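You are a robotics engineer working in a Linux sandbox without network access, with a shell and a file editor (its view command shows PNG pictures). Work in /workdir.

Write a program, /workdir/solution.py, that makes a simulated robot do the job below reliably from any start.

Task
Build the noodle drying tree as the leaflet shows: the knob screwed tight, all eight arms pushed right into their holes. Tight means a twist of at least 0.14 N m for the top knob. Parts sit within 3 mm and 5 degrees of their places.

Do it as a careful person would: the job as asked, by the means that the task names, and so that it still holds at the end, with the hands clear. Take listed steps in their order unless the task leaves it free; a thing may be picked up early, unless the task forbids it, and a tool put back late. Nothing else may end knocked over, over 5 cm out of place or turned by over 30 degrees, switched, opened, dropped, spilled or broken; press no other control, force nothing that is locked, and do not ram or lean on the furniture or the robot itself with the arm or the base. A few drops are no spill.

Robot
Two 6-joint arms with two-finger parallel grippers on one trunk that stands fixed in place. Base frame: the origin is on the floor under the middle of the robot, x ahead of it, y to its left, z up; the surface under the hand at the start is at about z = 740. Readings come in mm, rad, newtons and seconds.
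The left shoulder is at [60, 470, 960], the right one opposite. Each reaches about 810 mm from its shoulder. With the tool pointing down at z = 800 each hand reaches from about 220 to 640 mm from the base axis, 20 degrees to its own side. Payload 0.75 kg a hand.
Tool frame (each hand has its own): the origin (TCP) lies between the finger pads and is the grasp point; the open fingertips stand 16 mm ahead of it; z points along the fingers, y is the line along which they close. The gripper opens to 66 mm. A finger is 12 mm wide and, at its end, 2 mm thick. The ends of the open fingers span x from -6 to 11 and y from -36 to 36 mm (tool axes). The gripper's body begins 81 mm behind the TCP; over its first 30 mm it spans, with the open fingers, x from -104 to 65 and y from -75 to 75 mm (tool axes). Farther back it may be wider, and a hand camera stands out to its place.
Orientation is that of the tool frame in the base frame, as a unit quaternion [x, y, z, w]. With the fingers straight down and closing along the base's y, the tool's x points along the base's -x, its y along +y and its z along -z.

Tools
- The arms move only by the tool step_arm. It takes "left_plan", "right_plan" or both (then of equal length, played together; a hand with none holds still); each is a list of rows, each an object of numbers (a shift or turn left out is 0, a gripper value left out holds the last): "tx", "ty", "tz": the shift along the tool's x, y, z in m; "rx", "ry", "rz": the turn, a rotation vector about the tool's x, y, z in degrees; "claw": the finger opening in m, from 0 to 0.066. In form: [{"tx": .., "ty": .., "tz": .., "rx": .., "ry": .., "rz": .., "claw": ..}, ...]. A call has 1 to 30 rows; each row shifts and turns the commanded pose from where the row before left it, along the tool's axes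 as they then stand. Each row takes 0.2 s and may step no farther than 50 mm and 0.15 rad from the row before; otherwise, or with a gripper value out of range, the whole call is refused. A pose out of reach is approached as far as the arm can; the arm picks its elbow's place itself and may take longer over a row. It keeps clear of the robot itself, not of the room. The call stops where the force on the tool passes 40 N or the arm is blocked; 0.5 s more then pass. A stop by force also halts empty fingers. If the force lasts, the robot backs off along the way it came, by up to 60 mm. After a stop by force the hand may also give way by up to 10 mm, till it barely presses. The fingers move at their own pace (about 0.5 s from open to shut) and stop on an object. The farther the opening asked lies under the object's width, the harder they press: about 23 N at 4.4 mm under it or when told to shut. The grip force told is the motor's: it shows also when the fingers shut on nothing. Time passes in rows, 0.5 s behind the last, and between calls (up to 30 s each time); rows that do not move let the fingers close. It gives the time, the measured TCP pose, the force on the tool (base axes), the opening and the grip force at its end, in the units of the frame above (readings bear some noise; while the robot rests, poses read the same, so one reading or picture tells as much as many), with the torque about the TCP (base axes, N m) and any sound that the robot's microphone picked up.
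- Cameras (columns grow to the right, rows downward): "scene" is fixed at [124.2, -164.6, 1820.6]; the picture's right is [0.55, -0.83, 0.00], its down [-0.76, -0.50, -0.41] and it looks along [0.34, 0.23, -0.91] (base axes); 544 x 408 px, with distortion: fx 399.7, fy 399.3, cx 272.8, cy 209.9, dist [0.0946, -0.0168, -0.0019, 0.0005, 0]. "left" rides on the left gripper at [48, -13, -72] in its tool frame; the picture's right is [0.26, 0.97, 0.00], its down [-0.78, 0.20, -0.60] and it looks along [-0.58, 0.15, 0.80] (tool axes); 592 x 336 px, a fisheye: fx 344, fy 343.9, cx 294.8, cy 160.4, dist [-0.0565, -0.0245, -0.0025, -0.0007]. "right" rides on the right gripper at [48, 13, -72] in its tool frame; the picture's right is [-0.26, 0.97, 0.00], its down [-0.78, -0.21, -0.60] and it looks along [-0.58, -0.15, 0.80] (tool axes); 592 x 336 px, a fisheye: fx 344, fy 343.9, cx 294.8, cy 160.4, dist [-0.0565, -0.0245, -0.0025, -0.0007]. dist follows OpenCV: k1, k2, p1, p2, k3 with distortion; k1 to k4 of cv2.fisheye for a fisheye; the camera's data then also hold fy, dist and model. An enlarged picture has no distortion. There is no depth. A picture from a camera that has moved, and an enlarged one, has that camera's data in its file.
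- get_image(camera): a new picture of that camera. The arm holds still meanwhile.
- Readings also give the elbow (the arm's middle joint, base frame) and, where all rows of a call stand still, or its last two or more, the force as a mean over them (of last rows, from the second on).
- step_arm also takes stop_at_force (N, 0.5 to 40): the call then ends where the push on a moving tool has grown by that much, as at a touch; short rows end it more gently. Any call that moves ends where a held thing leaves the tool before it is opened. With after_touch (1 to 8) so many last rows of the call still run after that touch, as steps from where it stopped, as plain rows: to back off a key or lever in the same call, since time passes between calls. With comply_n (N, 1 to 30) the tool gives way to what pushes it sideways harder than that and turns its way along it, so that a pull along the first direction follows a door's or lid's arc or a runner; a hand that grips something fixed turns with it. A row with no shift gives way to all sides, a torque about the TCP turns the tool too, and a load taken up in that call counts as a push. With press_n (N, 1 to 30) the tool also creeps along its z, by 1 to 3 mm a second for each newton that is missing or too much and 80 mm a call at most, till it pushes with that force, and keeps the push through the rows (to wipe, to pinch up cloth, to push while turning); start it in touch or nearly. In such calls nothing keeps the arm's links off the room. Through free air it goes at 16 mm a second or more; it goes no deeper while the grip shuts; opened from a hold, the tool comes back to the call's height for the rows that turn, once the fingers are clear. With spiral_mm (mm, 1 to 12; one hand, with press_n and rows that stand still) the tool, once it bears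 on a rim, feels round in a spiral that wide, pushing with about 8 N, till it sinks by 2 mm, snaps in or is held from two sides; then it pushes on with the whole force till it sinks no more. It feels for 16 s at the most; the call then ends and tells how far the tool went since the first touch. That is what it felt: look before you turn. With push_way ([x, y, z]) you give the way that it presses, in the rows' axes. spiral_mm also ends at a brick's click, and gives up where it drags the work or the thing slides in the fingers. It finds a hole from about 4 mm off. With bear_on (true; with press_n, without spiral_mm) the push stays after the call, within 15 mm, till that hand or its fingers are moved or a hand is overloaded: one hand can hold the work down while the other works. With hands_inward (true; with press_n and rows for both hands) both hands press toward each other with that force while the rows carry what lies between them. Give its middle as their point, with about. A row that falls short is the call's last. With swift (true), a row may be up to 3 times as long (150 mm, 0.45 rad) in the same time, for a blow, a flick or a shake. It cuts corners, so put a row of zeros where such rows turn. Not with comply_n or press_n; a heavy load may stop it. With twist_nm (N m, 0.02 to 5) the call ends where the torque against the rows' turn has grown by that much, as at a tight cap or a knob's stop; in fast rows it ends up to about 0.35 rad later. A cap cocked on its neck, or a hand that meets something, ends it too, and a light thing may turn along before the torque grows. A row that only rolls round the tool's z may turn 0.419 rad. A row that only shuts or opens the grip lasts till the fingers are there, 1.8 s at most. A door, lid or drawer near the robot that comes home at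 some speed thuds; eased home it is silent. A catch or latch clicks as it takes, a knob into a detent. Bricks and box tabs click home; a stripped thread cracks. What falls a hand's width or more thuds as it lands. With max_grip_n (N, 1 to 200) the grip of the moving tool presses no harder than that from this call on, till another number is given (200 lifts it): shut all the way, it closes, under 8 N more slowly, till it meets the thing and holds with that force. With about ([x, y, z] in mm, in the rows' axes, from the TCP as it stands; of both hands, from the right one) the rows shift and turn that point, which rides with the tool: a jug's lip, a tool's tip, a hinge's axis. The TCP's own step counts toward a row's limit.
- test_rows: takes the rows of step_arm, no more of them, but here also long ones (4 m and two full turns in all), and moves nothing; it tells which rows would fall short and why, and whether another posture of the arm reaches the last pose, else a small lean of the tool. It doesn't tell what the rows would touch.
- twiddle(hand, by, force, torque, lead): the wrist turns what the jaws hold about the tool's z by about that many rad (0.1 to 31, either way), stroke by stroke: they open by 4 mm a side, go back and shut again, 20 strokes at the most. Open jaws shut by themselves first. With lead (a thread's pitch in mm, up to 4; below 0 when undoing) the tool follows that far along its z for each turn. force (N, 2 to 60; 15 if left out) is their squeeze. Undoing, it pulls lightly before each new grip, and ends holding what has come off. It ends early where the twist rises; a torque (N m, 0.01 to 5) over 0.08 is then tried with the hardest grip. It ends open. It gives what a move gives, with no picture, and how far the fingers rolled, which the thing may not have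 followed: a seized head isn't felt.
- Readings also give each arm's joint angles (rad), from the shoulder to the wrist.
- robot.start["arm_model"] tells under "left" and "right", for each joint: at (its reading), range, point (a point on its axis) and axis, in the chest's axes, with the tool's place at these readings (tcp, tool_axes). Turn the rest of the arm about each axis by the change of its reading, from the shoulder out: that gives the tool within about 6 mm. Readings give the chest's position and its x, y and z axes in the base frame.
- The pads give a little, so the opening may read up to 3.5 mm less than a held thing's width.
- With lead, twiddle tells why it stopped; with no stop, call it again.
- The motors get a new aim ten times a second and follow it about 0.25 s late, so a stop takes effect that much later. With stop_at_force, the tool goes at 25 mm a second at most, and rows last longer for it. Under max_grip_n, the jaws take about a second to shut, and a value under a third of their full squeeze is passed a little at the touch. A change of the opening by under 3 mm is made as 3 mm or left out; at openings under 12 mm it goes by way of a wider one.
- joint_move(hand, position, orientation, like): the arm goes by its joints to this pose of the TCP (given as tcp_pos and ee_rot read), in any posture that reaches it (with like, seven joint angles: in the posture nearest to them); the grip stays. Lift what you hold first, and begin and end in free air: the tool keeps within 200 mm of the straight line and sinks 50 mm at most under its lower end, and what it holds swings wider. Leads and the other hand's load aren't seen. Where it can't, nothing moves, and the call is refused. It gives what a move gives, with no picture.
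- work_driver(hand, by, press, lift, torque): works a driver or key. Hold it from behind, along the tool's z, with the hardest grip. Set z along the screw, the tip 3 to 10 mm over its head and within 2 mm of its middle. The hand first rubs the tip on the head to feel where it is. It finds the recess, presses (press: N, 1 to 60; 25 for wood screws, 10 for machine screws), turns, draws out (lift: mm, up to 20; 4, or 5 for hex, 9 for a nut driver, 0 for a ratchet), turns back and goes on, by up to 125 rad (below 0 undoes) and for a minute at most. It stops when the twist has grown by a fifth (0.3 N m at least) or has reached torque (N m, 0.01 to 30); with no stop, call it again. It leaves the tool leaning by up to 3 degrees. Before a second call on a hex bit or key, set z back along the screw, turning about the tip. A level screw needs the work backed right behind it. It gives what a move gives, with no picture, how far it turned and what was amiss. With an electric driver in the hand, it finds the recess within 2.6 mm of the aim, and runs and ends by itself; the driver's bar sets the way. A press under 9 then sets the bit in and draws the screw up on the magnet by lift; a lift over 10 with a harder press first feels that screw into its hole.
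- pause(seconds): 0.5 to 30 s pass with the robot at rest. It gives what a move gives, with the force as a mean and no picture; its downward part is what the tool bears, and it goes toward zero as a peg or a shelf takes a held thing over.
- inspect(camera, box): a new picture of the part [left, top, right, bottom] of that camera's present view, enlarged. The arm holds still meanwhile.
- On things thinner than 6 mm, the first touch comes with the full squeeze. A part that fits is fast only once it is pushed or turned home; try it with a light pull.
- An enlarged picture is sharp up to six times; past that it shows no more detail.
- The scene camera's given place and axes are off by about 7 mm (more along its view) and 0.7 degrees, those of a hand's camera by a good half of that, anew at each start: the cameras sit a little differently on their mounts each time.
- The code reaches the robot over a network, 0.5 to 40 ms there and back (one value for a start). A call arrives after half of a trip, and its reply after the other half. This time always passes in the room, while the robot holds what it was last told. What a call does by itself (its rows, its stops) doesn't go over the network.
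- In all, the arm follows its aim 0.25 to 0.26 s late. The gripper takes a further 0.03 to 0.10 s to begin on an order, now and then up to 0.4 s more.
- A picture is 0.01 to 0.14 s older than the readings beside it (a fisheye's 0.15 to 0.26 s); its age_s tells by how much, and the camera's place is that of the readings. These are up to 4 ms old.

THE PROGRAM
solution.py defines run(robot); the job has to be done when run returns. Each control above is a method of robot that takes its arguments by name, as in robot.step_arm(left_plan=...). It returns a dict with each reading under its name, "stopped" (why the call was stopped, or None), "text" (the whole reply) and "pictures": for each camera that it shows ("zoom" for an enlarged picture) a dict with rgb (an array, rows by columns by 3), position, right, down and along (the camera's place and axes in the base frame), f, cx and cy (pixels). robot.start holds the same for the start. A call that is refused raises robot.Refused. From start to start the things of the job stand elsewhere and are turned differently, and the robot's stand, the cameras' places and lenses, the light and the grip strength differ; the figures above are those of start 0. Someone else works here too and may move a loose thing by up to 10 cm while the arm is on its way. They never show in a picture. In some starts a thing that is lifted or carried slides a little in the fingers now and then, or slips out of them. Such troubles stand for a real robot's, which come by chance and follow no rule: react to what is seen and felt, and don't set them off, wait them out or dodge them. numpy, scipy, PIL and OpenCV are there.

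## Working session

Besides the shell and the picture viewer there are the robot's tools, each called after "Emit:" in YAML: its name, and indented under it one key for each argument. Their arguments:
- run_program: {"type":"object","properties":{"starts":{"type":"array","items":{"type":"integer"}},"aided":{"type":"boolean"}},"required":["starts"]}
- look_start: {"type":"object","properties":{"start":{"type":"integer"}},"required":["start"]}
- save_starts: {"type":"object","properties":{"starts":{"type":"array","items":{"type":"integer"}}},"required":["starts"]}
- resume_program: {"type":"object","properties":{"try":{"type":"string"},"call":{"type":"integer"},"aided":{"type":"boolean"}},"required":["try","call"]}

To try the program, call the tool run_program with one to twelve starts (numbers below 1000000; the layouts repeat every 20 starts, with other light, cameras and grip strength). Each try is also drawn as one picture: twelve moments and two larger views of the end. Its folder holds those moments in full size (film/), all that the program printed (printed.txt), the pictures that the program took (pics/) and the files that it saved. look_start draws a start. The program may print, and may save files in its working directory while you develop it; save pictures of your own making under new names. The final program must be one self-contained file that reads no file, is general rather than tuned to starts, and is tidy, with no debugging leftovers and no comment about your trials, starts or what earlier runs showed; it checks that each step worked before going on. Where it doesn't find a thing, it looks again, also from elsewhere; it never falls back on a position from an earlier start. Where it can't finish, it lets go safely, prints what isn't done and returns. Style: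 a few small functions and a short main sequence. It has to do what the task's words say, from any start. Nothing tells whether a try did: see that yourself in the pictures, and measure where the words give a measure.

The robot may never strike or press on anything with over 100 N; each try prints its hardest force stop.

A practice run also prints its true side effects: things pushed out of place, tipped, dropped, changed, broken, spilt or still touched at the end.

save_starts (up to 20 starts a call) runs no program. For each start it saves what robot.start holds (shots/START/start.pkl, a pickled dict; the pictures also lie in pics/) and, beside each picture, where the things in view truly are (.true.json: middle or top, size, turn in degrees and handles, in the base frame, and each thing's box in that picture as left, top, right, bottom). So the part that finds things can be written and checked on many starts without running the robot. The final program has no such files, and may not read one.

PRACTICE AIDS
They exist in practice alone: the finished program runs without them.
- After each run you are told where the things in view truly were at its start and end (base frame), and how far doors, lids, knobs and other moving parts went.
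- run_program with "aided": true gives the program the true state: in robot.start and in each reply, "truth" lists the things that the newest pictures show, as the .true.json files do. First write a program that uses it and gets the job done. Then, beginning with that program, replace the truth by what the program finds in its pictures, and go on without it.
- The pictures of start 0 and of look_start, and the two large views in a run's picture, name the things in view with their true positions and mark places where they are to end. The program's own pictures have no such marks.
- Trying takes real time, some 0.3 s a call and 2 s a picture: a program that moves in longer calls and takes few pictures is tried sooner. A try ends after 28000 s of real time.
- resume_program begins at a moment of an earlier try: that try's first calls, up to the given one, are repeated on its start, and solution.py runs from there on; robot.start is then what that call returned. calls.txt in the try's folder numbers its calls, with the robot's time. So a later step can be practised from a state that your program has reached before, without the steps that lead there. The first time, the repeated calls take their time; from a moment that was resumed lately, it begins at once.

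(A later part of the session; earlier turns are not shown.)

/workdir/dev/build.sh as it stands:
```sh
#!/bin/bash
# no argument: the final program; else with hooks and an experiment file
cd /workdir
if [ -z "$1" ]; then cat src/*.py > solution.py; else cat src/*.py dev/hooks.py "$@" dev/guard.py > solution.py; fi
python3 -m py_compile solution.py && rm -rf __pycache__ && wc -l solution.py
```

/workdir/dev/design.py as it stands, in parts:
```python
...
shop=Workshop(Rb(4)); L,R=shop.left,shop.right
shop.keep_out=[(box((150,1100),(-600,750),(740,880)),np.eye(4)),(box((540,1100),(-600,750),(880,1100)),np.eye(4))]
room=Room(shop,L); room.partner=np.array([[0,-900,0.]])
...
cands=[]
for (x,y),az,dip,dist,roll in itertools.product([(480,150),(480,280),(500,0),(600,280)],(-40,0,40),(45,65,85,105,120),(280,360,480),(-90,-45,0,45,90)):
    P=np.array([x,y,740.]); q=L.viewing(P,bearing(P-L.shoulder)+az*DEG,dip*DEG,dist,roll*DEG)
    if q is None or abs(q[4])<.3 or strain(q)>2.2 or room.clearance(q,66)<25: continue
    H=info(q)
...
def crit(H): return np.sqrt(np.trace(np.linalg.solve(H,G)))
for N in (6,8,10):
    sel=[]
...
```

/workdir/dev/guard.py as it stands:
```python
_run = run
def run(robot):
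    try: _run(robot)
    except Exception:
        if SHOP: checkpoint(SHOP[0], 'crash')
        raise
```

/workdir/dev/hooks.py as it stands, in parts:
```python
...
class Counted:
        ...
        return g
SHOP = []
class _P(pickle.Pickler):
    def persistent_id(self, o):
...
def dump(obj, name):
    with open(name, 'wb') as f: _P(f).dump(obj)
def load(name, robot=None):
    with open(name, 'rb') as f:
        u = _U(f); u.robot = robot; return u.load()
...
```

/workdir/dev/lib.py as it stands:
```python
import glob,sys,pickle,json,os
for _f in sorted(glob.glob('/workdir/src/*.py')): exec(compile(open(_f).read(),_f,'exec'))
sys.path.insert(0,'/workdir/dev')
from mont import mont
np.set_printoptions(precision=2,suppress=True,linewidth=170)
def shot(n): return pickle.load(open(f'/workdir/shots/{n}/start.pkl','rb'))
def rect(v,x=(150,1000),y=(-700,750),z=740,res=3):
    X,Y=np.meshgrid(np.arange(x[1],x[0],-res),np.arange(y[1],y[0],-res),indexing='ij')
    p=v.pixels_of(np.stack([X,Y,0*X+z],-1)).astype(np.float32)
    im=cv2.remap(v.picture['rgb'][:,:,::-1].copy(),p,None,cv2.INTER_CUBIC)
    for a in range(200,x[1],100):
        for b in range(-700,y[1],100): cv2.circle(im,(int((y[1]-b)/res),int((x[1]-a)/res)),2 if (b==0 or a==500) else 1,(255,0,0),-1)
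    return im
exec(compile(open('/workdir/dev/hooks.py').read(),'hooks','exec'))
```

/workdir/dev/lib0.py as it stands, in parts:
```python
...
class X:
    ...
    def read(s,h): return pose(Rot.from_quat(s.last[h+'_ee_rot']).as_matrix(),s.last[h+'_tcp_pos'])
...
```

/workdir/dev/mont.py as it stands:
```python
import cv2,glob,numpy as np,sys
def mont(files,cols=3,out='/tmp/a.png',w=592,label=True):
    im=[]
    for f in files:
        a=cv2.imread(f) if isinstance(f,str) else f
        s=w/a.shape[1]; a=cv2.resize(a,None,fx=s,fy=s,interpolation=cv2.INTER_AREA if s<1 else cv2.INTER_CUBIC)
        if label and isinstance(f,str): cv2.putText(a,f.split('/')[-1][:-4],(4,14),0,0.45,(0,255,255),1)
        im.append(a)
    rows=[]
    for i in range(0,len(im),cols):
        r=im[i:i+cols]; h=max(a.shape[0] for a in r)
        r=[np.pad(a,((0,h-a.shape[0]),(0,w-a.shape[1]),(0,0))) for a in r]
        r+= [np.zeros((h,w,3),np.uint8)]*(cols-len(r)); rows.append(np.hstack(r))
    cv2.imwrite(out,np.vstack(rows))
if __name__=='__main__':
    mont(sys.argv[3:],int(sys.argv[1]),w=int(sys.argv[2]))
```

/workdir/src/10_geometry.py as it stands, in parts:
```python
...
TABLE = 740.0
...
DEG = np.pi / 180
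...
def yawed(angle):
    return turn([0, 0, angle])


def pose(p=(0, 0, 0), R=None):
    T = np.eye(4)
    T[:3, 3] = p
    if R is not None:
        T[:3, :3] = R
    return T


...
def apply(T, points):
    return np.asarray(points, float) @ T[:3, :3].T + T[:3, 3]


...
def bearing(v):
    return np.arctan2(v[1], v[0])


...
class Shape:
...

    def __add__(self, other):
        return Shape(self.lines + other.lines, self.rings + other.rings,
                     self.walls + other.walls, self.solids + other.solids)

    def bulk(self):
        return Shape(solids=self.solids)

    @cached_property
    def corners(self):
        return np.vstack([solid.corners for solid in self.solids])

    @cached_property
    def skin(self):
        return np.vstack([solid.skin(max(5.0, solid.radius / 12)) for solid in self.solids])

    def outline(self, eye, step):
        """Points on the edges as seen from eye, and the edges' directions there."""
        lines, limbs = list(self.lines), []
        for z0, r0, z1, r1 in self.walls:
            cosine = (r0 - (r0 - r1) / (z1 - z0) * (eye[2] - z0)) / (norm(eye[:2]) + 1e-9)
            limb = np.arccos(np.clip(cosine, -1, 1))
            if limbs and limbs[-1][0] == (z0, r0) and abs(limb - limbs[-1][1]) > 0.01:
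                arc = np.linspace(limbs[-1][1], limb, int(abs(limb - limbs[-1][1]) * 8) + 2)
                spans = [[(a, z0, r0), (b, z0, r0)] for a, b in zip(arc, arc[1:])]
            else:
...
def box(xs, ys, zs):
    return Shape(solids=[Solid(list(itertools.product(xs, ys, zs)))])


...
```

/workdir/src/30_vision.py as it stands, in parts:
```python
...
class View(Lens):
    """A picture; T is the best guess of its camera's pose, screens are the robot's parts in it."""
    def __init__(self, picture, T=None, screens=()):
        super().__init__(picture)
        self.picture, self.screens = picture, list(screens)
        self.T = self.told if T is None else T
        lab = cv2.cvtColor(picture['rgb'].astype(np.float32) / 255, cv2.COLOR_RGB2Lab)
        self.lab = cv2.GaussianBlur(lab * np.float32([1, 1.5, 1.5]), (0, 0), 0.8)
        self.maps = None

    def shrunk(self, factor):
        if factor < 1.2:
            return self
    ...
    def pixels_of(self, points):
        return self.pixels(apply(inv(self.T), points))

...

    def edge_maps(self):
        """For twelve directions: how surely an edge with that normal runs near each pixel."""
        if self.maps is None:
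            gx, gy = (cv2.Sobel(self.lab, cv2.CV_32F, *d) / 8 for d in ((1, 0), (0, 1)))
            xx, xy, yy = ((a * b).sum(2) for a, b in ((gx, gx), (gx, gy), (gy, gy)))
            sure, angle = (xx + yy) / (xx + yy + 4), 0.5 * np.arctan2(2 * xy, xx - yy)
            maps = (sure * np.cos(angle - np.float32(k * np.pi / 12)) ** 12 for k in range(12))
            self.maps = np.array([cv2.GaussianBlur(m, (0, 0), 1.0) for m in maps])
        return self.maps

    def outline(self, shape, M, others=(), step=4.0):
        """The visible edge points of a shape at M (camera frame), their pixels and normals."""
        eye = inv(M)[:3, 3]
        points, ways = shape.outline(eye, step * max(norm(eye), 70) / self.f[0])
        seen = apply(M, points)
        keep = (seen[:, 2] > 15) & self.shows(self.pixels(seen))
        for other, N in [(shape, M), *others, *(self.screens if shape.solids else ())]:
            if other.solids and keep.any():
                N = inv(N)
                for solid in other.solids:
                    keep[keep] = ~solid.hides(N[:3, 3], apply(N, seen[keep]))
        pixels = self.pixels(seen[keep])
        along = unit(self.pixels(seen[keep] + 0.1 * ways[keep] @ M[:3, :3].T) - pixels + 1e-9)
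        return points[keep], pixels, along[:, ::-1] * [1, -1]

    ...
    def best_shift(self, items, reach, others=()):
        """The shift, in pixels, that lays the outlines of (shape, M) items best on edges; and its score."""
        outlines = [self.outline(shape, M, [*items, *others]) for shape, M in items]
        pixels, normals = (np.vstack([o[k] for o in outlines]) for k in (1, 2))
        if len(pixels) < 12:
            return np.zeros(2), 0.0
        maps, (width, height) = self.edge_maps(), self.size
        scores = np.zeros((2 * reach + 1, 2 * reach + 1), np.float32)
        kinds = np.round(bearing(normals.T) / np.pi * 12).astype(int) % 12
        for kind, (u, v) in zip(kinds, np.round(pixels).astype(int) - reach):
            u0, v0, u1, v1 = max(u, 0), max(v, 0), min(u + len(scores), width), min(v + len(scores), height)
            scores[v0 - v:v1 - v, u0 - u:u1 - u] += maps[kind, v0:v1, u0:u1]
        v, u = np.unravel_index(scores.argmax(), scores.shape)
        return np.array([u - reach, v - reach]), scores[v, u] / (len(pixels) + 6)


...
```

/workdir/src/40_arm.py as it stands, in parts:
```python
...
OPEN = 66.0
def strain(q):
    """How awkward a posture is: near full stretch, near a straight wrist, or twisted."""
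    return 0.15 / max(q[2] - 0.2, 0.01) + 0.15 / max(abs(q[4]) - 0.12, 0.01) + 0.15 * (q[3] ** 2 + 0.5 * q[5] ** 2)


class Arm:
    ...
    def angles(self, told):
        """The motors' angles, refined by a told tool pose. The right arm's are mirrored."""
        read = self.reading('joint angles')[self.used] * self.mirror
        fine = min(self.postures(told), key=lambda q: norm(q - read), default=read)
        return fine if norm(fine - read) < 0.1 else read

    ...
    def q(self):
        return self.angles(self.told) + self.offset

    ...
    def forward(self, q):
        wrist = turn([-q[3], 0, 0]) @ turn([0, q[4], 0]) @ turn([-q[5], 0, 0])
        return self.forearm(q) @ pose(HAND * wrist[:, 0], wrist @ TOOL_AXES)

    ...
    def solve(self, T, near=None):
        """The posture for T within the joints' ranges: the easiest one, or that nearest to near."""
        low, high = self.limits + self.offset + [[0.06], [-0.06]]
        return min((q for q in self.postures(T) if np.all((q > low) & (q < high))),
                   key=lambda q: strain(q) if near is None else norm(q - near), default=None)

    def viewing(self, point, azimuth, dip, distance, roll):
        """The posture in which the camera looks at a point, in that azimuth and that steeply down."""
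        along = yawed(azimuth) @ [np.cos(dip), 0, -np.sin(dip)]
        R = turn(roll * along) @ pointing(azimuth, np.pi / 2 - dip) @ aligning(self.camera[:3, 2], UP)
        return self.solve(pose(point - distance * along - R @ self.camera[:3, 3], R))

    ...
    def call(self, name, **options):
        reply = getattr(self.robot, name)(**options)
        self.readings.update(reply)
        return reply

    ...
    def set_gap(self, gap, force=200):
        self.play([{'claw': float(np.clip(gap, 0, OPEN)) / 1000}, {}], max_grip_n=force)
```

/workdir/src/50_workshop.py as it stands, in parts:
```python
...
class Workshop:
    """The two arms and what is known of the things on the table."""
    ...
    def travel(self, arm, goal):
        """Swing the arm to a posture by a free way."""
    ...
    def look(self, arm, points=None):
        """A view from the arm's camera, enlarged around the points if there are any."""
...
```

View /tmp/a.png

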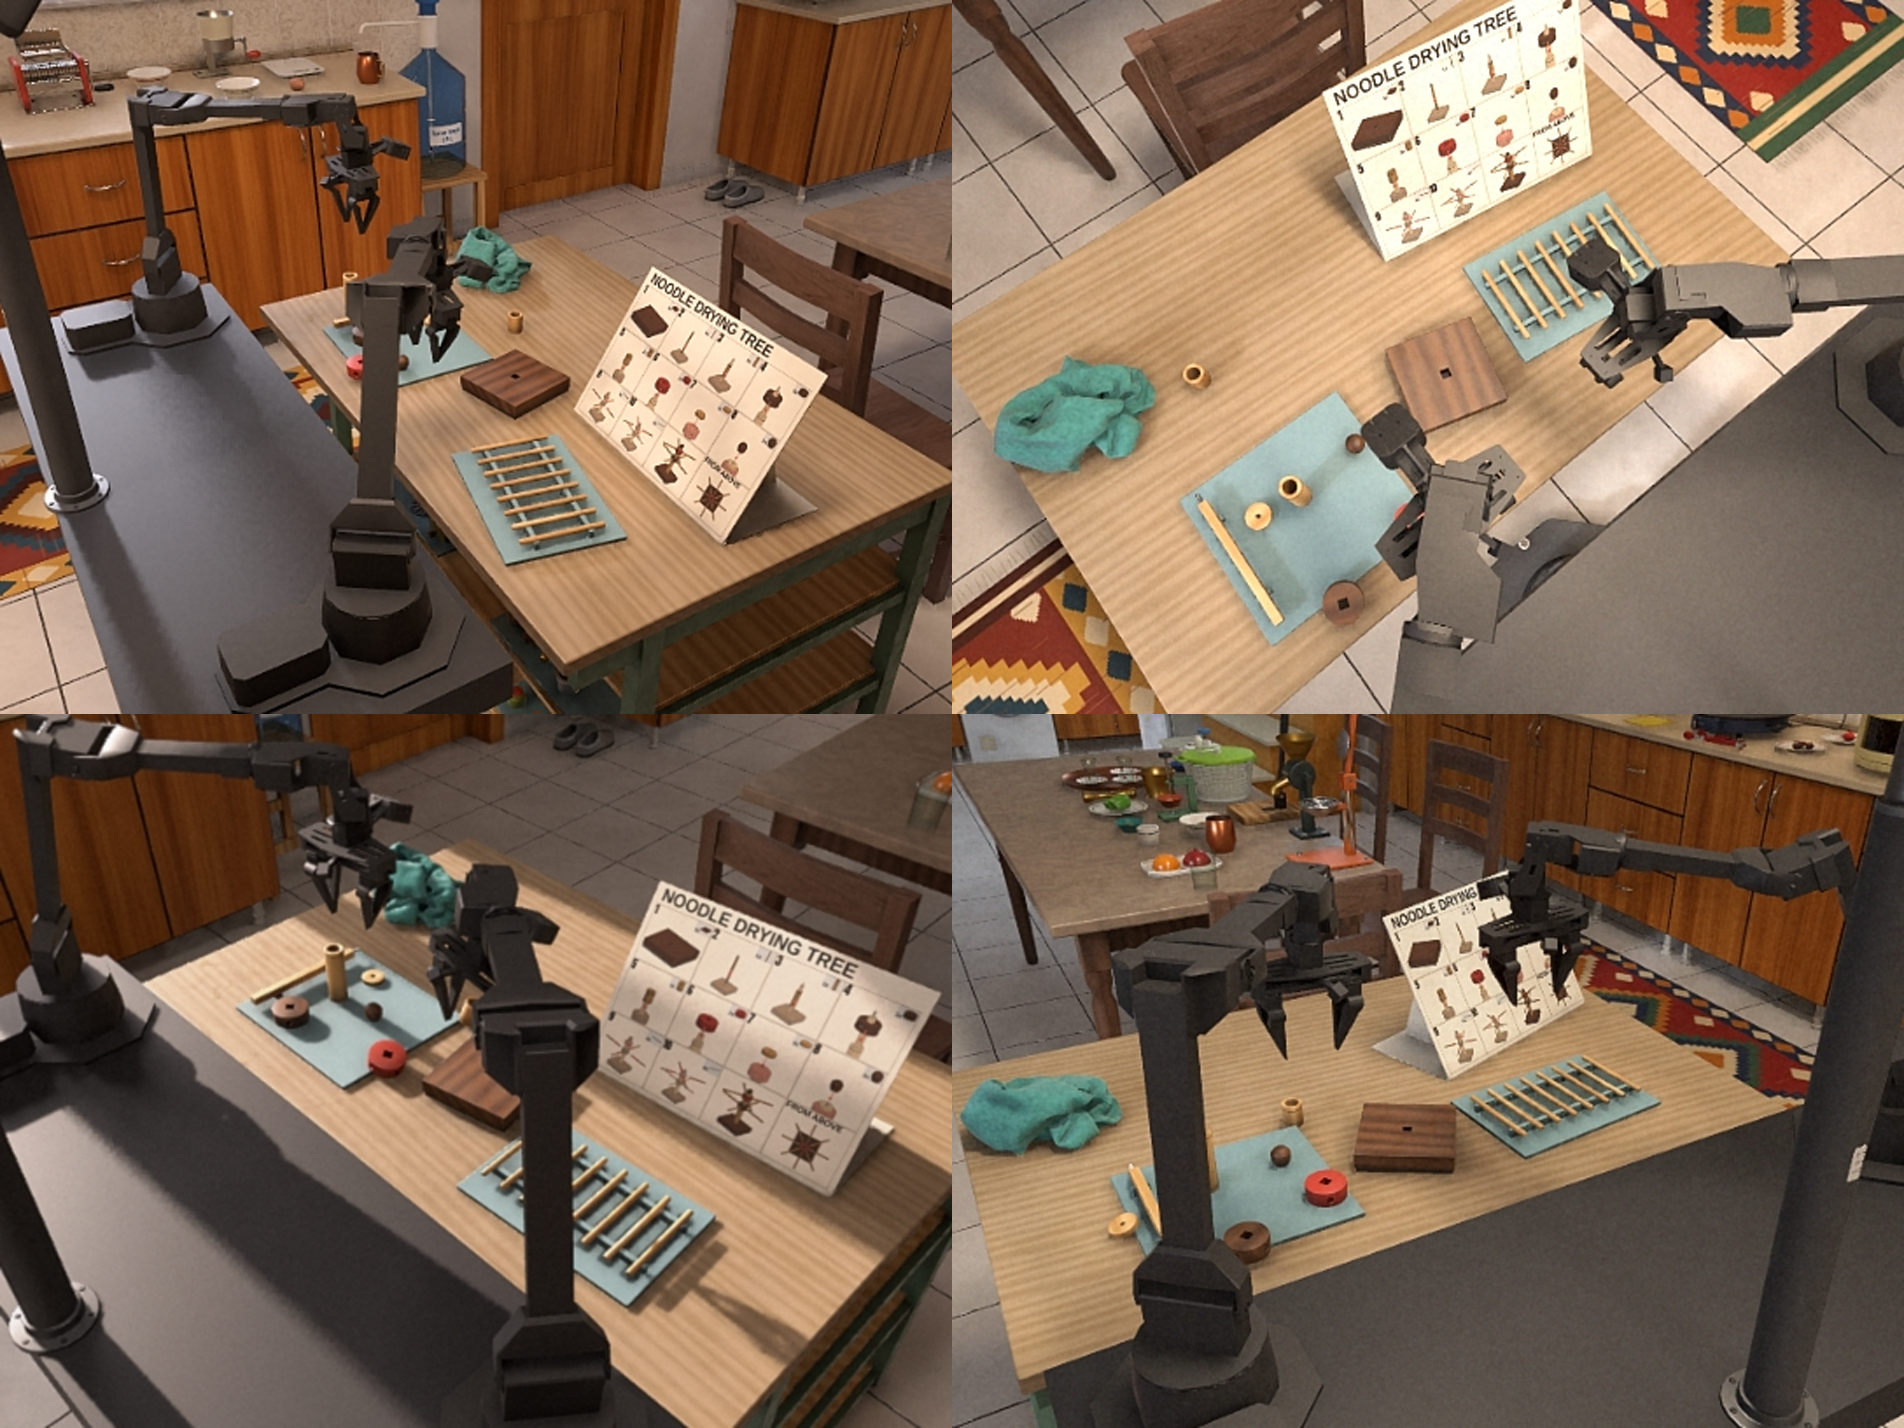

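```bash
cd /workdir; python3 - <<'E'
exec(open('/workdir/dev/lib.py').read())
from scipy.optimize import least_squares
D={12:[(575,409),(724,543),(826,372),(653,268)],9:[(590,1070-714),(830,1194-714),(938,992-714),(661,880-714)]}
for n,c in D.items():
    v=View(shot(n)['pictures']['scene']); c=(np.array(c)+.5)/1.75-.5
    def r(x):
        w,h,l=x[3:]; P=np.array([[0,w/2,0],[0,-w/2,0],[h*np.sin(l),-w/2,h*np.cos(l)],[h*np.sin(l),w/2,h*np.cos(l)]])
        return (v.pixels_of(apply(pose([x[0],x[1],742],yawed(x[2])),P))-c).ravel()
    s=least_squares(r,[650,-280,0,420,300,.4]); print(n,s.x,np.degrees(s.x[[2,5]]),s.fun)
E
```

```text
12 [ 608.24 -313.31   -0.02  403.44  297.19    0.51] [-1.38 29.2 ] [ 0.23  0.79 -0.29 -0.75  0.34  0.76 -0.3  -0.81]
9 [ 648.07 -247.25    0.05  412.24  307.62    0.46] [ 2.67 26.4 ] [ 0.14 -1.52  0.41  1.62 -0.54 -1.47  0.06  1.37]
```

```bash
cd /workdir; python3 - <<'E'
s=open('dev/design.py').read()
s=s.replace("(box((540,1100),(-600,750),(880,1100)),np.eye(4))","(box((600,1100),(-600,750),(880,1020)),np.eye(4))")
s=s.replace("[(480,150),(480,280),(500,0),(600,280)],(-40,0,40),(45,65,85,105,120),(280,360,480),(-90,-45,0,45,90)","[(450,150),(450,300),(500,0),(600,300)],(-40,-20,0,20,40),(40,50,60,70,80,90,105),(300,350,400,450),(-90,-45,0,45,90)")
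s=s.replace("strain(q)>2.2","q[2]<.45 or q[2]>2.55 or abs(q[3])>1.6 or abs(q[5])>2.3")
s=s.replace("for N in (6,8,10):","""import collections
print(collections.Counter((c[0][0],c[0][1],c[0][3],c[0][4]) for c in cands).keys())
for N in (6,8,10):""")
open('dev/design.py','w').write(s)
E
time python3 dev/design.py; python3 - <<'E'
exec(open('/workdir/dev/lib.py').read())
print(shot(0)['arm_model']['left']['range'])
E
```

```text
1165
dict_keys([(450, 150, 40, 400), (450, 150, 40, 450), (450, 150, 50, 350), (450, 150, 50, 400), (450, 150, 50, 450), (450, 150, 60, 350), (450, 150, 60, 400), (450, 150, 60, 450), (450, 150, 70, 300), (450, 150, 70, 350), (450, 150, 70, 400), (450, 150, 70, 450), (450, 150, 80, 300), (450, 150, 80, 350), (450, 150, 80, 400), (450, 150, 80, 450), (450, 150, 90, 300), (450, 150, 90, 350), (450, 150, 90, 400), (450, 150, 90, 450), (450, 150, 105, 300), (450, 150, 105, 350), (450, 150, 105, 400), (450, 300, 40, 400), (450, 300, 40, 450), (450, 300, 50, 350), (450, 300, 50, 400), (450, 300, 50, 450), (450, 300, 60, 350), (450, 300, 60, 400), (450, 300, 60, 450), (450, 300, 70, 300), (450, 300, 70, 350), (450, 300, 70, 400), (450, 300, 70, 450), (450, 300, 80, 300), (450, 300, 80, 350), (450, 300, 80, 400), (450, 300, 80, 450), (450, 300, 90, 300), (450, 300, 90, 350), (450, 300, 90, 400), (450, 300, 90, 450), (450, 300, 105, 300), (450, 300, 105, 350), (450, 300, 105, 400), (450, 300, 105, 450), (500, 0, 40, 400), (500, 0, 40, 450), (500, 0, 50, 350), (500, 0, 50, 400), (500, 0, 50, 450), (500, 0, 60, 350), (500, 0, 60, 400), (500, 0, 60, 450), (500, 0, 70, 300), (500, 0, 70, 350), (500, 0, 70, 400), (500, 0, 70, 450), (500, 0, 80, 300), (500, 0, 80, 350), (500, 0, 80, 400), (500, 0, 80, 450), (500, 0, 90, 300), (500, 0, 90, 350), (600, 300, 40, 400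), (600, 300, 40, 450), (600, 300, 50, 350), (600, 300, 50, 400), (600, 300, 50, 450), (600, 300, 60, 350), (600, 300, 60, 400), (600, 300, 60, 450), (600, 300, 70, 450), (600, 300, 80, 450), (600, 300, 70, 350), (600, 300, 70, 400), (600, 300, 70, 300), (600, 300, 80, 400), (600, 300, 90, 450)])
6 1.382376281866208
   (500, 0, 40, 40, 400, 45) [ 1.3   0.59  1.16 -0.39  1.57  0.56] [261.93  29.99 938.99]
   (450, 300, -20, 40, 450, -90) [-0.88 -0.05  2.39  0.74  1.74 -0.64] [247.89 489.19 972.82]
   (450, 150, 40, 40, 450, -90) [ 1.71 -0.19  2.55  1.51 -0.92  1.07] [173.21 144.81 972.82]
   (450, 150, -40, 105, 300, 90) [ 0.99  0.79  0.9  -0.73  1.59 -2.01] [462.14  96.92 944.61]
   (500, 0, 0, 50, 350, -90) [0.5  0.26 1.99 1.4  0.86 0.03] [383.68 121.12 940.75]
   (450, 300, -40, 40, 450, -90) [-0.7   0.33  1.86  0.64  1.95 -0.63] [324.79 546.91 972.82]
8 1.3072812734645916
   (450, 150, 40, 50, 400, -90) [ 1.28 -0.26  2.48  1.49 -0.47  0.9 ] [249.98 145.66 979.05]
   (450, 300, -20, 40, 450, -90) [-0.88 -0.05  2.39  0.74  1.74 -0.64] [247.89 489.19 972.82]
   (450, 150, 40, 40, 450, -90) [ 1.71 -0.19  2.55  1.51 -0.92  1.07] [173.21 144.81 972.82]
   (450, 150, -40, 105, 300, 90) [ 0.99  0.79  0.9  -0.73  1.59 -2.01] [462.14  96.92 944.61]
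   (500, 0, 0, 40, 450, -90) [ 0.35 -0.07  2.42  1.55  0.99 -0.31] [309.24 200.63 972.82]
   (450, 300, -40, 40, 450, -90) [-0.7   0.33  1.86  0.64  1.95 -0.63] [324.79 546.91 972.82]
   (500, 0, 40, 40, 400, 45) [ 1.3   0.59  1.16 -0.39  1.57  0.56] [261.93  29.99 938.99]
   (500, 0, 40, 90, 300, -90) [0.7  0.78 0.86 0.48 1.05 2.  ] [500.15  -2.17 951.72]
10 1.262105209798239
   (450, 150, 40, 40, 400, 45) [ 1.33  0.2   1.78 -0.36  1.41  0.79] [210.05 148.58 938.99]
   (450, 300, -20, 40, 450, -90) [-0.88 -0.05  2.39  0.74  1.74 -0.64] [247.89 489.19 972.82]
   (450, 150, 40, 40, 450, -90) [ 1.71 -0.19  2.55  1.51 -0.92  1.07] [173.21 144.81 972.82]
   (450, 150, -40, 105, 300, 90) [ 0.99  0.79  0.9  -0.73  1.59 -2.01] [462.14  96.92 944.61]
   (500, 0, 0, 40, 450, -90) [ 0.35 -0.07  2.42  1.55  0.99 -0.31] [309.24 200.63 972.82]
   (450, 300, -40, 40, 450, -90) [-0.7   0.33  1.86  0.64  1.95 -0.63] [324.79 546.91 972.82]
   (500, 0, 40, 40, 400, 45) [ 1.3   0.59  1.16 -0.39  1.57  0.56] [261.93  29.99 938.99]
   (500, 0, 40, 90, 300, -90) [0.7  0.78 0.86 0.48 1.05 2.  ] [500.15  -2.17 951.72]
   (450, 150, 40, 50, 400, -90) [ 1.28 -0.26  2.48  1.49 -0.47  0.9 ] [249.98 145.66 979.05]
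   (450, 300, -40, 40, 450, -45) [-0.56  0.15  1.85  0.39  1.76 -1.18] [324.62 548.   971.57]
[[-3.05433, 3.05433], [-1.81514, 1.22173], [0.0, 0.0], [0.03491, 3.10669], [-3.05433, 3.05433], [-1.8326, 2.19911], [-3.05433, 3.05433]]
real	0m11.560s
user	0m11.673s
sys	0m0.040s
```

```bash
cd /workdir; python3 - <<'E'
exec(open('/workdir/dev/lib.py').read())
cands,G,H0=pickle.load(open('/tmp/design.pkl','rb'))
C={c[0]:c for c in cands}
def crit(H): return np.sqrt(np.trace(np.linalg.solve(H,G)))
for k in C:
    if (k[:2]==(600,300) and k[3]>=60 and k[4]<=400 and abs(k[5])<50) or (k[:2]==(450,150) and k[3]==80 and k[4]==450) or (k[:2]==(450,300) and k[3]==90 and k[4]==350 and k[5]==0): print(k,C[k][1],)
fixed=[(450,150,40,80,450,0),(450,300,20,90,350,0),(600,300,20,60,350,0)]
pool=[k for k in C if .6<C[k][1][2]<2.45 and abs(C[k][1][4])>.4]
sel=list(fixed)
for k in range(5): H=H0+sum(C[i][2] for i in sel); sel.append(min(pool,key=lambda i:crit(H+C[i][2])+(i in sel)*9))
for it in range(2):
    for k in range(3,8):
        H=H0+sum(C[i][2] for j,i in enumerate(sel) if j!=k); sel[k]=min(pool,key=lambda i:crit(H+C[i][2])+(i in sel and i!=sel[k])*9)
print(crit(H0+sum(C[i][2] for i in sel)))
for i in sel: print(i,C[i][1])
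E
```

```text
(450, 150, -40, 80, 450, -90) [0.36 0.62 0.68 0.7  2.13 0.79]
(450, 150, -40, 80, 450, 45) [ 0.79  0.45  0.9  -0.5   1.91 -1.49]
(450, 150, -40, 80, 450, 90) [ 0.81  0.09  1.46 -0.54  1.28 -2.01]
(450, 150, -20, 80, 450, -90) [0.36 0.34 1.15 0.7  1.78 0.94]
(450, 150, -20, 80, 450, 90) [ 0.89  0.2   1.32 -0.61  1.54 -1.67]
(450, 150, 0, 80, 450, -90) [0.4  0.14 1.43 0.7  1.46 1.19]
(450, 150, 0, 80, 450, -45) [0.48 0.47 0.88 0.55 2.02 0.71]
(450, 150, 0, 80, 450, 90) [ 0.94  0.35  1.09 -0.62  1.83 -1.39]
(450, 150, 20, 80, 450, -90) [ 0.5  -0.    1.61  0.61  1.15  1.53]
(450, 150, 20, 80, 450, -45) [0.5  0.31 1.13 0.57 1.75 0.99]
(450, 150, 40, 80, 450, -90) [ 0.66 -0.06  1.68  0.36  0.9   2.05]
(450, 150, 40, 80, 450, -45) [0.55 0.2  1.29 0.55 1.49 1.3 ]
(600, 300, -40, 60, 400, 45) [ 0.18  0.21  1.5  -0.26  1.25 -1.46]
(600, 300, -20, 60, 350, 45) [ 0.34  0.28  1.55 -0.32  1.28 -0.93]
(600, 300, -20, 60, 400, -45) [-0.05  0.35  1.37  0.51  1.67 -0.08]
(600, 300, -20, 60, 400, 0) [ 0.14  0.33  1.3   0.08  1.67 -0.56]
(600, 300, -20, 60, 400, 45) [ 0.32  0.17  1.55 -0.31  1.37 -0.98]
(600, 300, -20, 70, 400, -45) [0.05 0.61 0.86 0.47 1.97 0.2 ]
(600, 300, -20, 70, 400, 0) [ 0.22  0.68  0.68  0.03  2.1  -0.46]
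(600, 300, -20, 70, 400, 45) [ 0.37  0.45  1.07 -0.36  1.74 -1.05]
(600, 300, 0, 60, 350, 45) [ 0.44  0.33  1.47 -0.3   1.44 -0.52]
(600, 300, 0, 60, 400, -45) [0.05 0.15 1.66 0.58 1.37 0.25]
(600, 300, 0, 60, 400, 0) [ 0.24  0.25  1.43  0.15  1.58 -0.12]
(600, 300, 0, 60, 400, 45) [ 0.45  0.22  1.48 -0.3   1.53 -0.54]
(600, 300, 0, 70, 400, -45) [0.09 0.4  1.2  0.53 1.66 0.49]
(600, 300, 0, 70, 400, 0) [ 0.25  0.59  0.83  0.15  2.   -0.04]
(600, 300, 0, 70, 400, 45) [ 0.42  0.54  0.93 -0.3   1.92 -0.68]
(600, 300, 20, 60, 350, -45) [0.2  0.16 1.8  0.6  0.98 0.59]
(600, 300, 20, 60, 350, 45) [ 0.51  0.45  1.28 -0.23  1.61 -0.13]
(600, 300, 20, 60, 400, -45) [0.22 0.03 1.8  0.56 1.07 0.68]
(600, 300, 20, 60, 400, 0) [0.35 0.24 1.44 0.18 1.5  0.34]
(600, 300, 20, 60, 400, 45) [ 0.54  0.36  1.29 -0.23  1.71 -0.13]
(600, 300, 20, 70, 400, -45) [0.17 0.27 1.4  0.54 1.39 0.82]
(600, 300, 20, 70, 400, 0) [0.29 0.55 0.9  0.25 1.9  0.36]
(600, 300, 20, 70, 400, 45) [ 0.45  0.69  0.66 -0.19  2.12 -0.31]
(600, 300, 20, 80, 400, -45) [0.14 0.6  0.83 0.58 1.75 1.01]
(600, 300, 40, 60, 350, -45) [0.37 0.14 1.82 0.43 0.73 1.15]
(600, 300, 40, 60, 400, -45) [0.42 0.04 1.79 0.35 0.83 1.27]
(600, 300, 40, 60, 400, 0) [0.45 0.31 1.34 0.18 1.45 0.79]
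(600, 300, 40, 60, 400, 45) [ 0.58  0.56  0.95 -0.14  1.91  0.25]
(600, 300, 40, 70, 350, -45) [0.26 0.29 1.53 0.5  1.04 1.14]
(600, 300, 40, 70, 400, -45) [0.28 0.21 1.48 0.47 1.14 1.23]
(600, 300, 40, 70, 400, 0) [0.33 0.55 0.9  0.3  1.79 0.75]Traceback (most recent call last):
  File "<stdin>", line 10, in <module>
  File "<stdin>", line 10, in <genexpr>
KeyError: (450, 150, 40, 80, 450, 0)
```

```bash
cd /workdir; python3 - <<'E'
exec(open('/workdir/dev/lib.py').read())
cands,G,H0=pickle.load(open('/tmp/design.pkl','rb'))
C={c[0]:c for c in cands}
def crit(H): return np.sqrt(np.trace(np.linalg.solve(H,G)))
for k in C:
    if (k[:2]==(450,150) and k[3]==70 and k[4]==450 and k[2]>=20) or (k[:2]==(450,300) and k[3]>=80 and k[4]==350 and abs(k[5])<50 and k[2]>=0): print(k,C[k][1],)
fixed=[(450,150,40,70,450,0),(450,300,20,80,350,0),(600,300,20,60,400,0)]
pool=[k for k in C if .6<C[k][1][2]<2.45 and abs(C[k][1][4])>.4]
sel=list(fixed)
for k in range(5): H=H0+sum(C[i][2] for i in sel); sel.append(min(pool,key=lambda i:crit(H+C[i][2])+(i in sel)*9))
for it in range(2):
    for k in range(3,8):
        H=H0+sum(C[i][2] for j,i in enumerate(sel) if j!=k); sel[k]=min(pool,key=lambda i:crit(H+C[i][2])+(i in sel and i!=sel[k])*9)
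print(crit(H0+sum(C[i][2] for i in sel)))
for i in sel: print(i,C[i][1])
E
```

```text
(450, 150, 20, 70, 450, -90) [ 0.56 -0.27  1.99  0.66  0.89  1.39]
(450, 150, 20, 70, 450, -45) [ 0.54 -0.    1.61  0.54  1.45  0.85]
(450, 150, 20, 70, 450, 0) [0.68 0.24 1.23 0.25 1.88 0.36]
(450, 150, 20, 70, 450, 45) [ 0.87  0.34  1.08 -0.17  2.05 -0.25]
(450, 150, 20, 70, 450, 90) [ 1.06  0.25  1.31 -0.58  1.87 -0.83]
(450, 150, 40, 70, 450, -90) [ 0.85 -0.26  1.98  0.1   0.63  2.27]
(450, 150, 40, 70, 450, -45) [ 0.69 -0.05  1.66  0.44  1.2   1.3 ]
(450, 150, 40, 70, 450, 0) [0.74 0.25 1.21 0.31 1.77 0.77]
(450, 300, 0, 80, 350, -45) [0.17 0.25 1.56 0.48 1.64 0.45]
(450, 300, 0, 80, 350, 0) [ 0.35  0.38  1.32  0.13  1.89 -0.07]
(450, 300, 0, 80, 350, 45) [ 0.54  0.35  1.38 -0.26  1.83 -0.64]
(450, 300, 20, 80, 350, -45) [0.18 0.13 1.72 0.57 1.43 0.73]
(450, 300, 20, 80, 350, 0) [0.32 0.34 1.39 0.27 1.8  0.25]
(450, 300, 20, 80, 350, 45) [ 0.51  0.41  1.28 -0.12  1.93 -0.32]
(450, 300, 20, 90, 350, -45) [0.16 0.38 1.38 0.58 1.67 0.86]
(450, 300, 40, 80, 350, -45) [0.22 0.03 1.85 0.6  1.2  1.03]
(450, 300, 40, 80, 350, 0) [0.3  0.29 1.46 0.38 1.68 0.56]
(450, 300, 40, 80, 350, 45) [0.47 0.46 1.21 0.04 1.97 0.01]
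(450, 300, 40, 90, 350, -45) [0.13 0.25 1.58 0.64 1.43 1.08]
1.40433724254945
(450, 150, 40, 70, 450, 0) [0.74 0.25 1.21 0.31 1.77 0.77]
(450, 300, 20, 80, 350, 0) [0.32 0.34 1.39 0.27 1.8  0.25]
(600, 300, 20, 60, 400, 0) [0.35 0.24 1.44 0.18 1.5  0.34]
(450, 300, -20, 40, 450, -90) [-0.88 -0.05  2.39  0.74  1.74 -0.64]
(500, 0, 40, 40, 450, -90) [ 1.45  0.09  2.21  1.23 -0.63  1.07]
(450, 150, -40, 105, 300, 90) [ 0.99  0.79  0.9  -0.73  1.59 -2.01]
(450, 150, 40, 40, 400, 45) [ 1.33  0.2   1.78 -0.36  1.41  0.79]
(500, 0, 0, 40, 450, -90) [ 0.35 -0.07  2.42  1.55  0.99 -0.31]
```

```bash
cd /workdir; python3 - <<'E'
p='src/30_vision.py'; s=open(p).read()
s=s.replace('''        self.T = self.told if T is None else T
        lab = cv2.cvtColor(picture['rgb'].astype(np.float32) / 255, cv2.COLOR_RGB2Lab)
        self.lab = cv2.GaussianBlur(lab * np.float32([1, 1.5, 1.5]), (0, 0), 0.8)
        self.maps = None
''','''        self.T = self.told if T is None else T

    @cached_property
    def lab(self):
        lab = cv2.cvtColor(self.picture['rgb'].astype(np.float32) / 255, cv2.COLOR_RGB2Lab)
        return cv2.GaussianBlur(lab * np.float32([1, 1.5, 1.5]), (0, 0), 0.8)
''')
old=s[s.index("    def edge_maps(self):"):s.index("    def outline(self, shape, M")]
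new='''    @cached_property
    def edge_maps(self):
        """For twelve directions: how surely an edge with that normal runs near each pixel."""
        gx, gy = (cv2.Sobel(self.lab, cv2.CV_32F, *d) / 8 for d in ((1, 0), (0, 1)))
        xx, xy, yy = ((a * b).sum(2) for a, b in ((gx, gx), (gx, gy), (gy, gy)))
        sure, angle = (xx + yy) / (xx + yy + 4), 0.5 * np.arctan2(2 * xy, xx - yy)
        maps = (sure * np.cos(angle - np.float32(k * np.pi / 12)) ** 12 for k in range(12))
        return np.array([cv2.GaussianBlur(m, (0, 0), 1.0) for m in maps])

'''
s=s.replace(old,new).replace("self.edge_maps(), self.size","self.edge_maps, self.size")
open(p,'w').write(s)
p='dev/hooks.py'; s=open(p).read()
s=s.replace("SHOP = []","SHOP = []\nView.__getstate__ = lambda v: {k: x for k, x in v.__dict__.items() if k not in ('lab', 'edge_maps')}")
open(p,'w').write(s)
E
cat > dev/y1.py <<'E'
SCAN = ((450, 150, 40, 70, 450, 0), (450, 300, 20, 80, 350, 0), (600, 300, 20, 60, 400, 0), (450, 300, -20, 40, 450, -90),
        (500, 0, 0, 40, 450, -90), (500, 0, 40, 40, 450, -90), (450, 150, 40, 40, 400, 45), (450, 150, -40, 105, 300, 90))
RESTING = np.array([0.0, -0.3, 2.0, 0.0, 1.2, 0.0])
def run(robot):
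    shop = Workshop(Counted(robot)); SHOP[:] = [shop]
    shop.keep_out = [(box((150, 1100), (-600, 750), (740, 870)), np.eye(4)), (box((600, 1100), (-600, 750), (870, 1020)), np.eye(4))]
    truth = robot.get_image(camera='scene')['truth']
    print(shop.left.forward(RESTING)[:3,3])
    shop.travel(shop.right, RESTING)
    views, extra = [], []
    for arm in shop.left, shop.right:
        for x, y, aside, dip, distance, roll in SCAN:
            point = np.array([x, y * arm.sign, TABLE])
            q = arm.viewing(point, bearing(point - arm.shoulder) + arm.sign * aside * DEG, dip * DEG, distance, arm.sign * roll * DEG)
            shop.travel(arm, q)
            views.append(shop.look(arm)); views[-1].age = views[-1].picture.get('age_s')
            views[-1].later = np.degrees(arm.call('pause', seconds=0.5) and arm.angles(arm.told) - views[-1].angles)
            truth = truth + (shop.robot.last_truth or [])
        for gap in 30, 0:
            arm.set_gap(gap); extra.append(shop.look(arm))
        arm.set_gap(OPEN)
        shop.travel(arm, RESTING)
    truth = truth + robot.get_image(camera='scene')['truth']
    print(np.abs([v.later for v in views]).max(0), shop.left.readings['time_s'], time.process_time())
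    dump((shop, views, extra, truth), 'scan.pkl')
E
dev/build.sh dev/y1.py
```

```text
1044 solution.py
```

Emit:
run_program:
  starts: [4]
  aided: true

```text
start 4: the program ran to its end; ended at 125 s after 73 calls; force stops 0; side effects: none; picture: runs/028_start4/film.png
truly, at the start (base frame, mm): weighted tree base middle [475.0, 81.0, 756.0], turned -72.0 degrees; square post middle [438.0, 475.0, 765.0], turned -90.0 degrees; long sleeve middle [534.0, 373.0, 798.0], turned 19.0 degrees; dark hub middle [347.0, 398.0, 760.0], turned -56.0 degrees; short sleeve middle [603.0, 213.0, 760.0], turned -155.0 degrees; red hub middle [347.0, 259.0, 760.0], turned -84.0 degrees; thick washer middle [457.0, 528.0, 744.0], turned 23.0 degrees; dowel arm middle [478.0, -88.0, 762.0], turned 1.0 degrees; dowel arm middle [479.0, -123.0, 762.0], turned 1.0 degrees; dowel arm middle [479.0, -158.0, 762.0], turned 1.0 degrees; dowel arm middle [480.0, -193.0, 762.0], turned 1.0 degrees; dowel arm middle [481.0, -228.0, 762.0], turned 1.0 degrees; dowel arm middle [481.0, -263.0, 762.0], turned 1.0 degrees; dowel arm middle [482.0, -298.0, 762.0], turned 1.0 degrees; dowel arm middle [482.0, -333.0, 762.0], turned 1.0 degrees; top knob middle [487.0, 323.0, 762.0], turned -6.0 degrees
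truly, at the end (base frame, mm): weighted tree base middle [475.0, 81.0, 756.0], turned -72.0 degrees; square post middle [438.0, 475.0, 765.0], turned -90.0 degrees; long sleeve middle [534.0, 373.0, 798.0], turned 19.0 degrees; dark hub middle [347.0, 398.0, 760.0], turned -56.0 degrees; short sleeve middle [603.0, 213.0, 760.0], turned -155.0 degrees; red hub middle [347.0, 259.0, 760.0], turned -84.0 degrees; thick washer middle [457.0, 528.0, 744.0], turned 23.0 degrees; dowel arm middle [478.0, -88.0, 762.0], turned 1.0 degrees; dowel arm middle [479.0, -123.0, 762.0], turned 1.0 degrees; dowel arm middle [479.0, -158.0, 762.0], turned 1.0 degrees; dowel arm middle [480.0, -193.0, 762.0], turned 1.0 degrees; dowel arm middle [481.0, -228.0, 762.0], turned 1.0 degrees; dowel arm middle [481.0, -263.0, 762.0], turned 1.0 degrees; dowel arm middle [482.0, -298.0, 762.0], turned 1.0 degrees; dowel arm middle [482.0, -333.0, 762.0], turned 1.0 degrees; top knob middle [487.0, 323.0, 762.0], turned -6.0 degrees
[ 373.62  470.   1031.6 ]
[0.22 0.37 0.65 0.35 0.32 0.56] 124.6 1.524329086
```

```bash
cd /workdir; python3 - <<'E'
exec(open('/workdir/dev/lib.py').read())
shop,views,extra,truth=load('runs/028_start4/scan.pkl')
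for v in views: print(v.later, v.age)
mont([v.picture['rgb'][:,:,::-1].copy() for v in views+extra],4,w=480)
E
head -30 runs/028_start4/calls.txt | cut -c1-150
```

```text
[-0.   -0.02 -0.06  0.03 -0.   -0.01] 0.164
[ 0.   -0.09  0.09  0.01 -0.01  0.1 ] 0.194
[ 0.02 -0.09  0.07 -0.07 -0.02 -0.  ] 0.184
[-0.02 -0.17 -0.02  0.13  0.16  0.21] 0.188
[ 0.05 -0.17 -0.1  -0.15 -0.09  0.26] 0.193
[-0.12 -0.04 -0.22  0.35  0.15 -0.56] 0.178
[ 0.02 -0.19  0.23 -0.06 -0.16  0.  ] 0.165
[-0.22  0.21 -0.65  0.04  0.32 -0.48] 0.165
[ 0.07 -0.03  0.   -0.01  0.01  0.18] 0.229
[ 0.05  0.05 -0.03  0.01  0.07  0.07] 0.203
[ 0.06 -0.   -0.16  0.06  0.07  0.03] 0.226
[ 0.16  0.04 -0.1   0.1   0.03  0.03] 0.23
[0.2  0.01 0.07 0.03 0.14 0.02] 0.225
[-0.11 -0.12  0.27 -0.16 -0.19  0.07] 0.203
[-0.06  0.05 -0.12  0.08  0.14 -0.05] 0.214
[-0.09 -0.37  0.54 -0.16 -0.17 -0.08] 0.224
1 0.1 s get_image
2 5.6 s step_arm
3 8.6 s step_arm
4 8.6 s get_image
5 9.6 s pause
6 12.6 s step_arm
7 12.6 s get_image
8 13.7 s pause
9 15.8 s step_arm
10 15.9 s get_image
11 16.9 s pause
12 21.3 s step_arm
13 21.3 s get_image
14 22.4 s pause
15 26.3 s step_arm
16 26.4 s get_image
17 27.4 s pause
18 29.8 s step_arm
19 30.9 s joint_move
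20 33.2 s step_arm
21 33.3 s get_image
22 34.3 s pause
23 36.7 s step_arm
24 37.8 s joint_move
25 43.1 s step_arm
26 43.2 s get_image
27 44.2 s pause
28 50.6 s step_arm
29 50.6 s get_image
30 51.7 s pause
```

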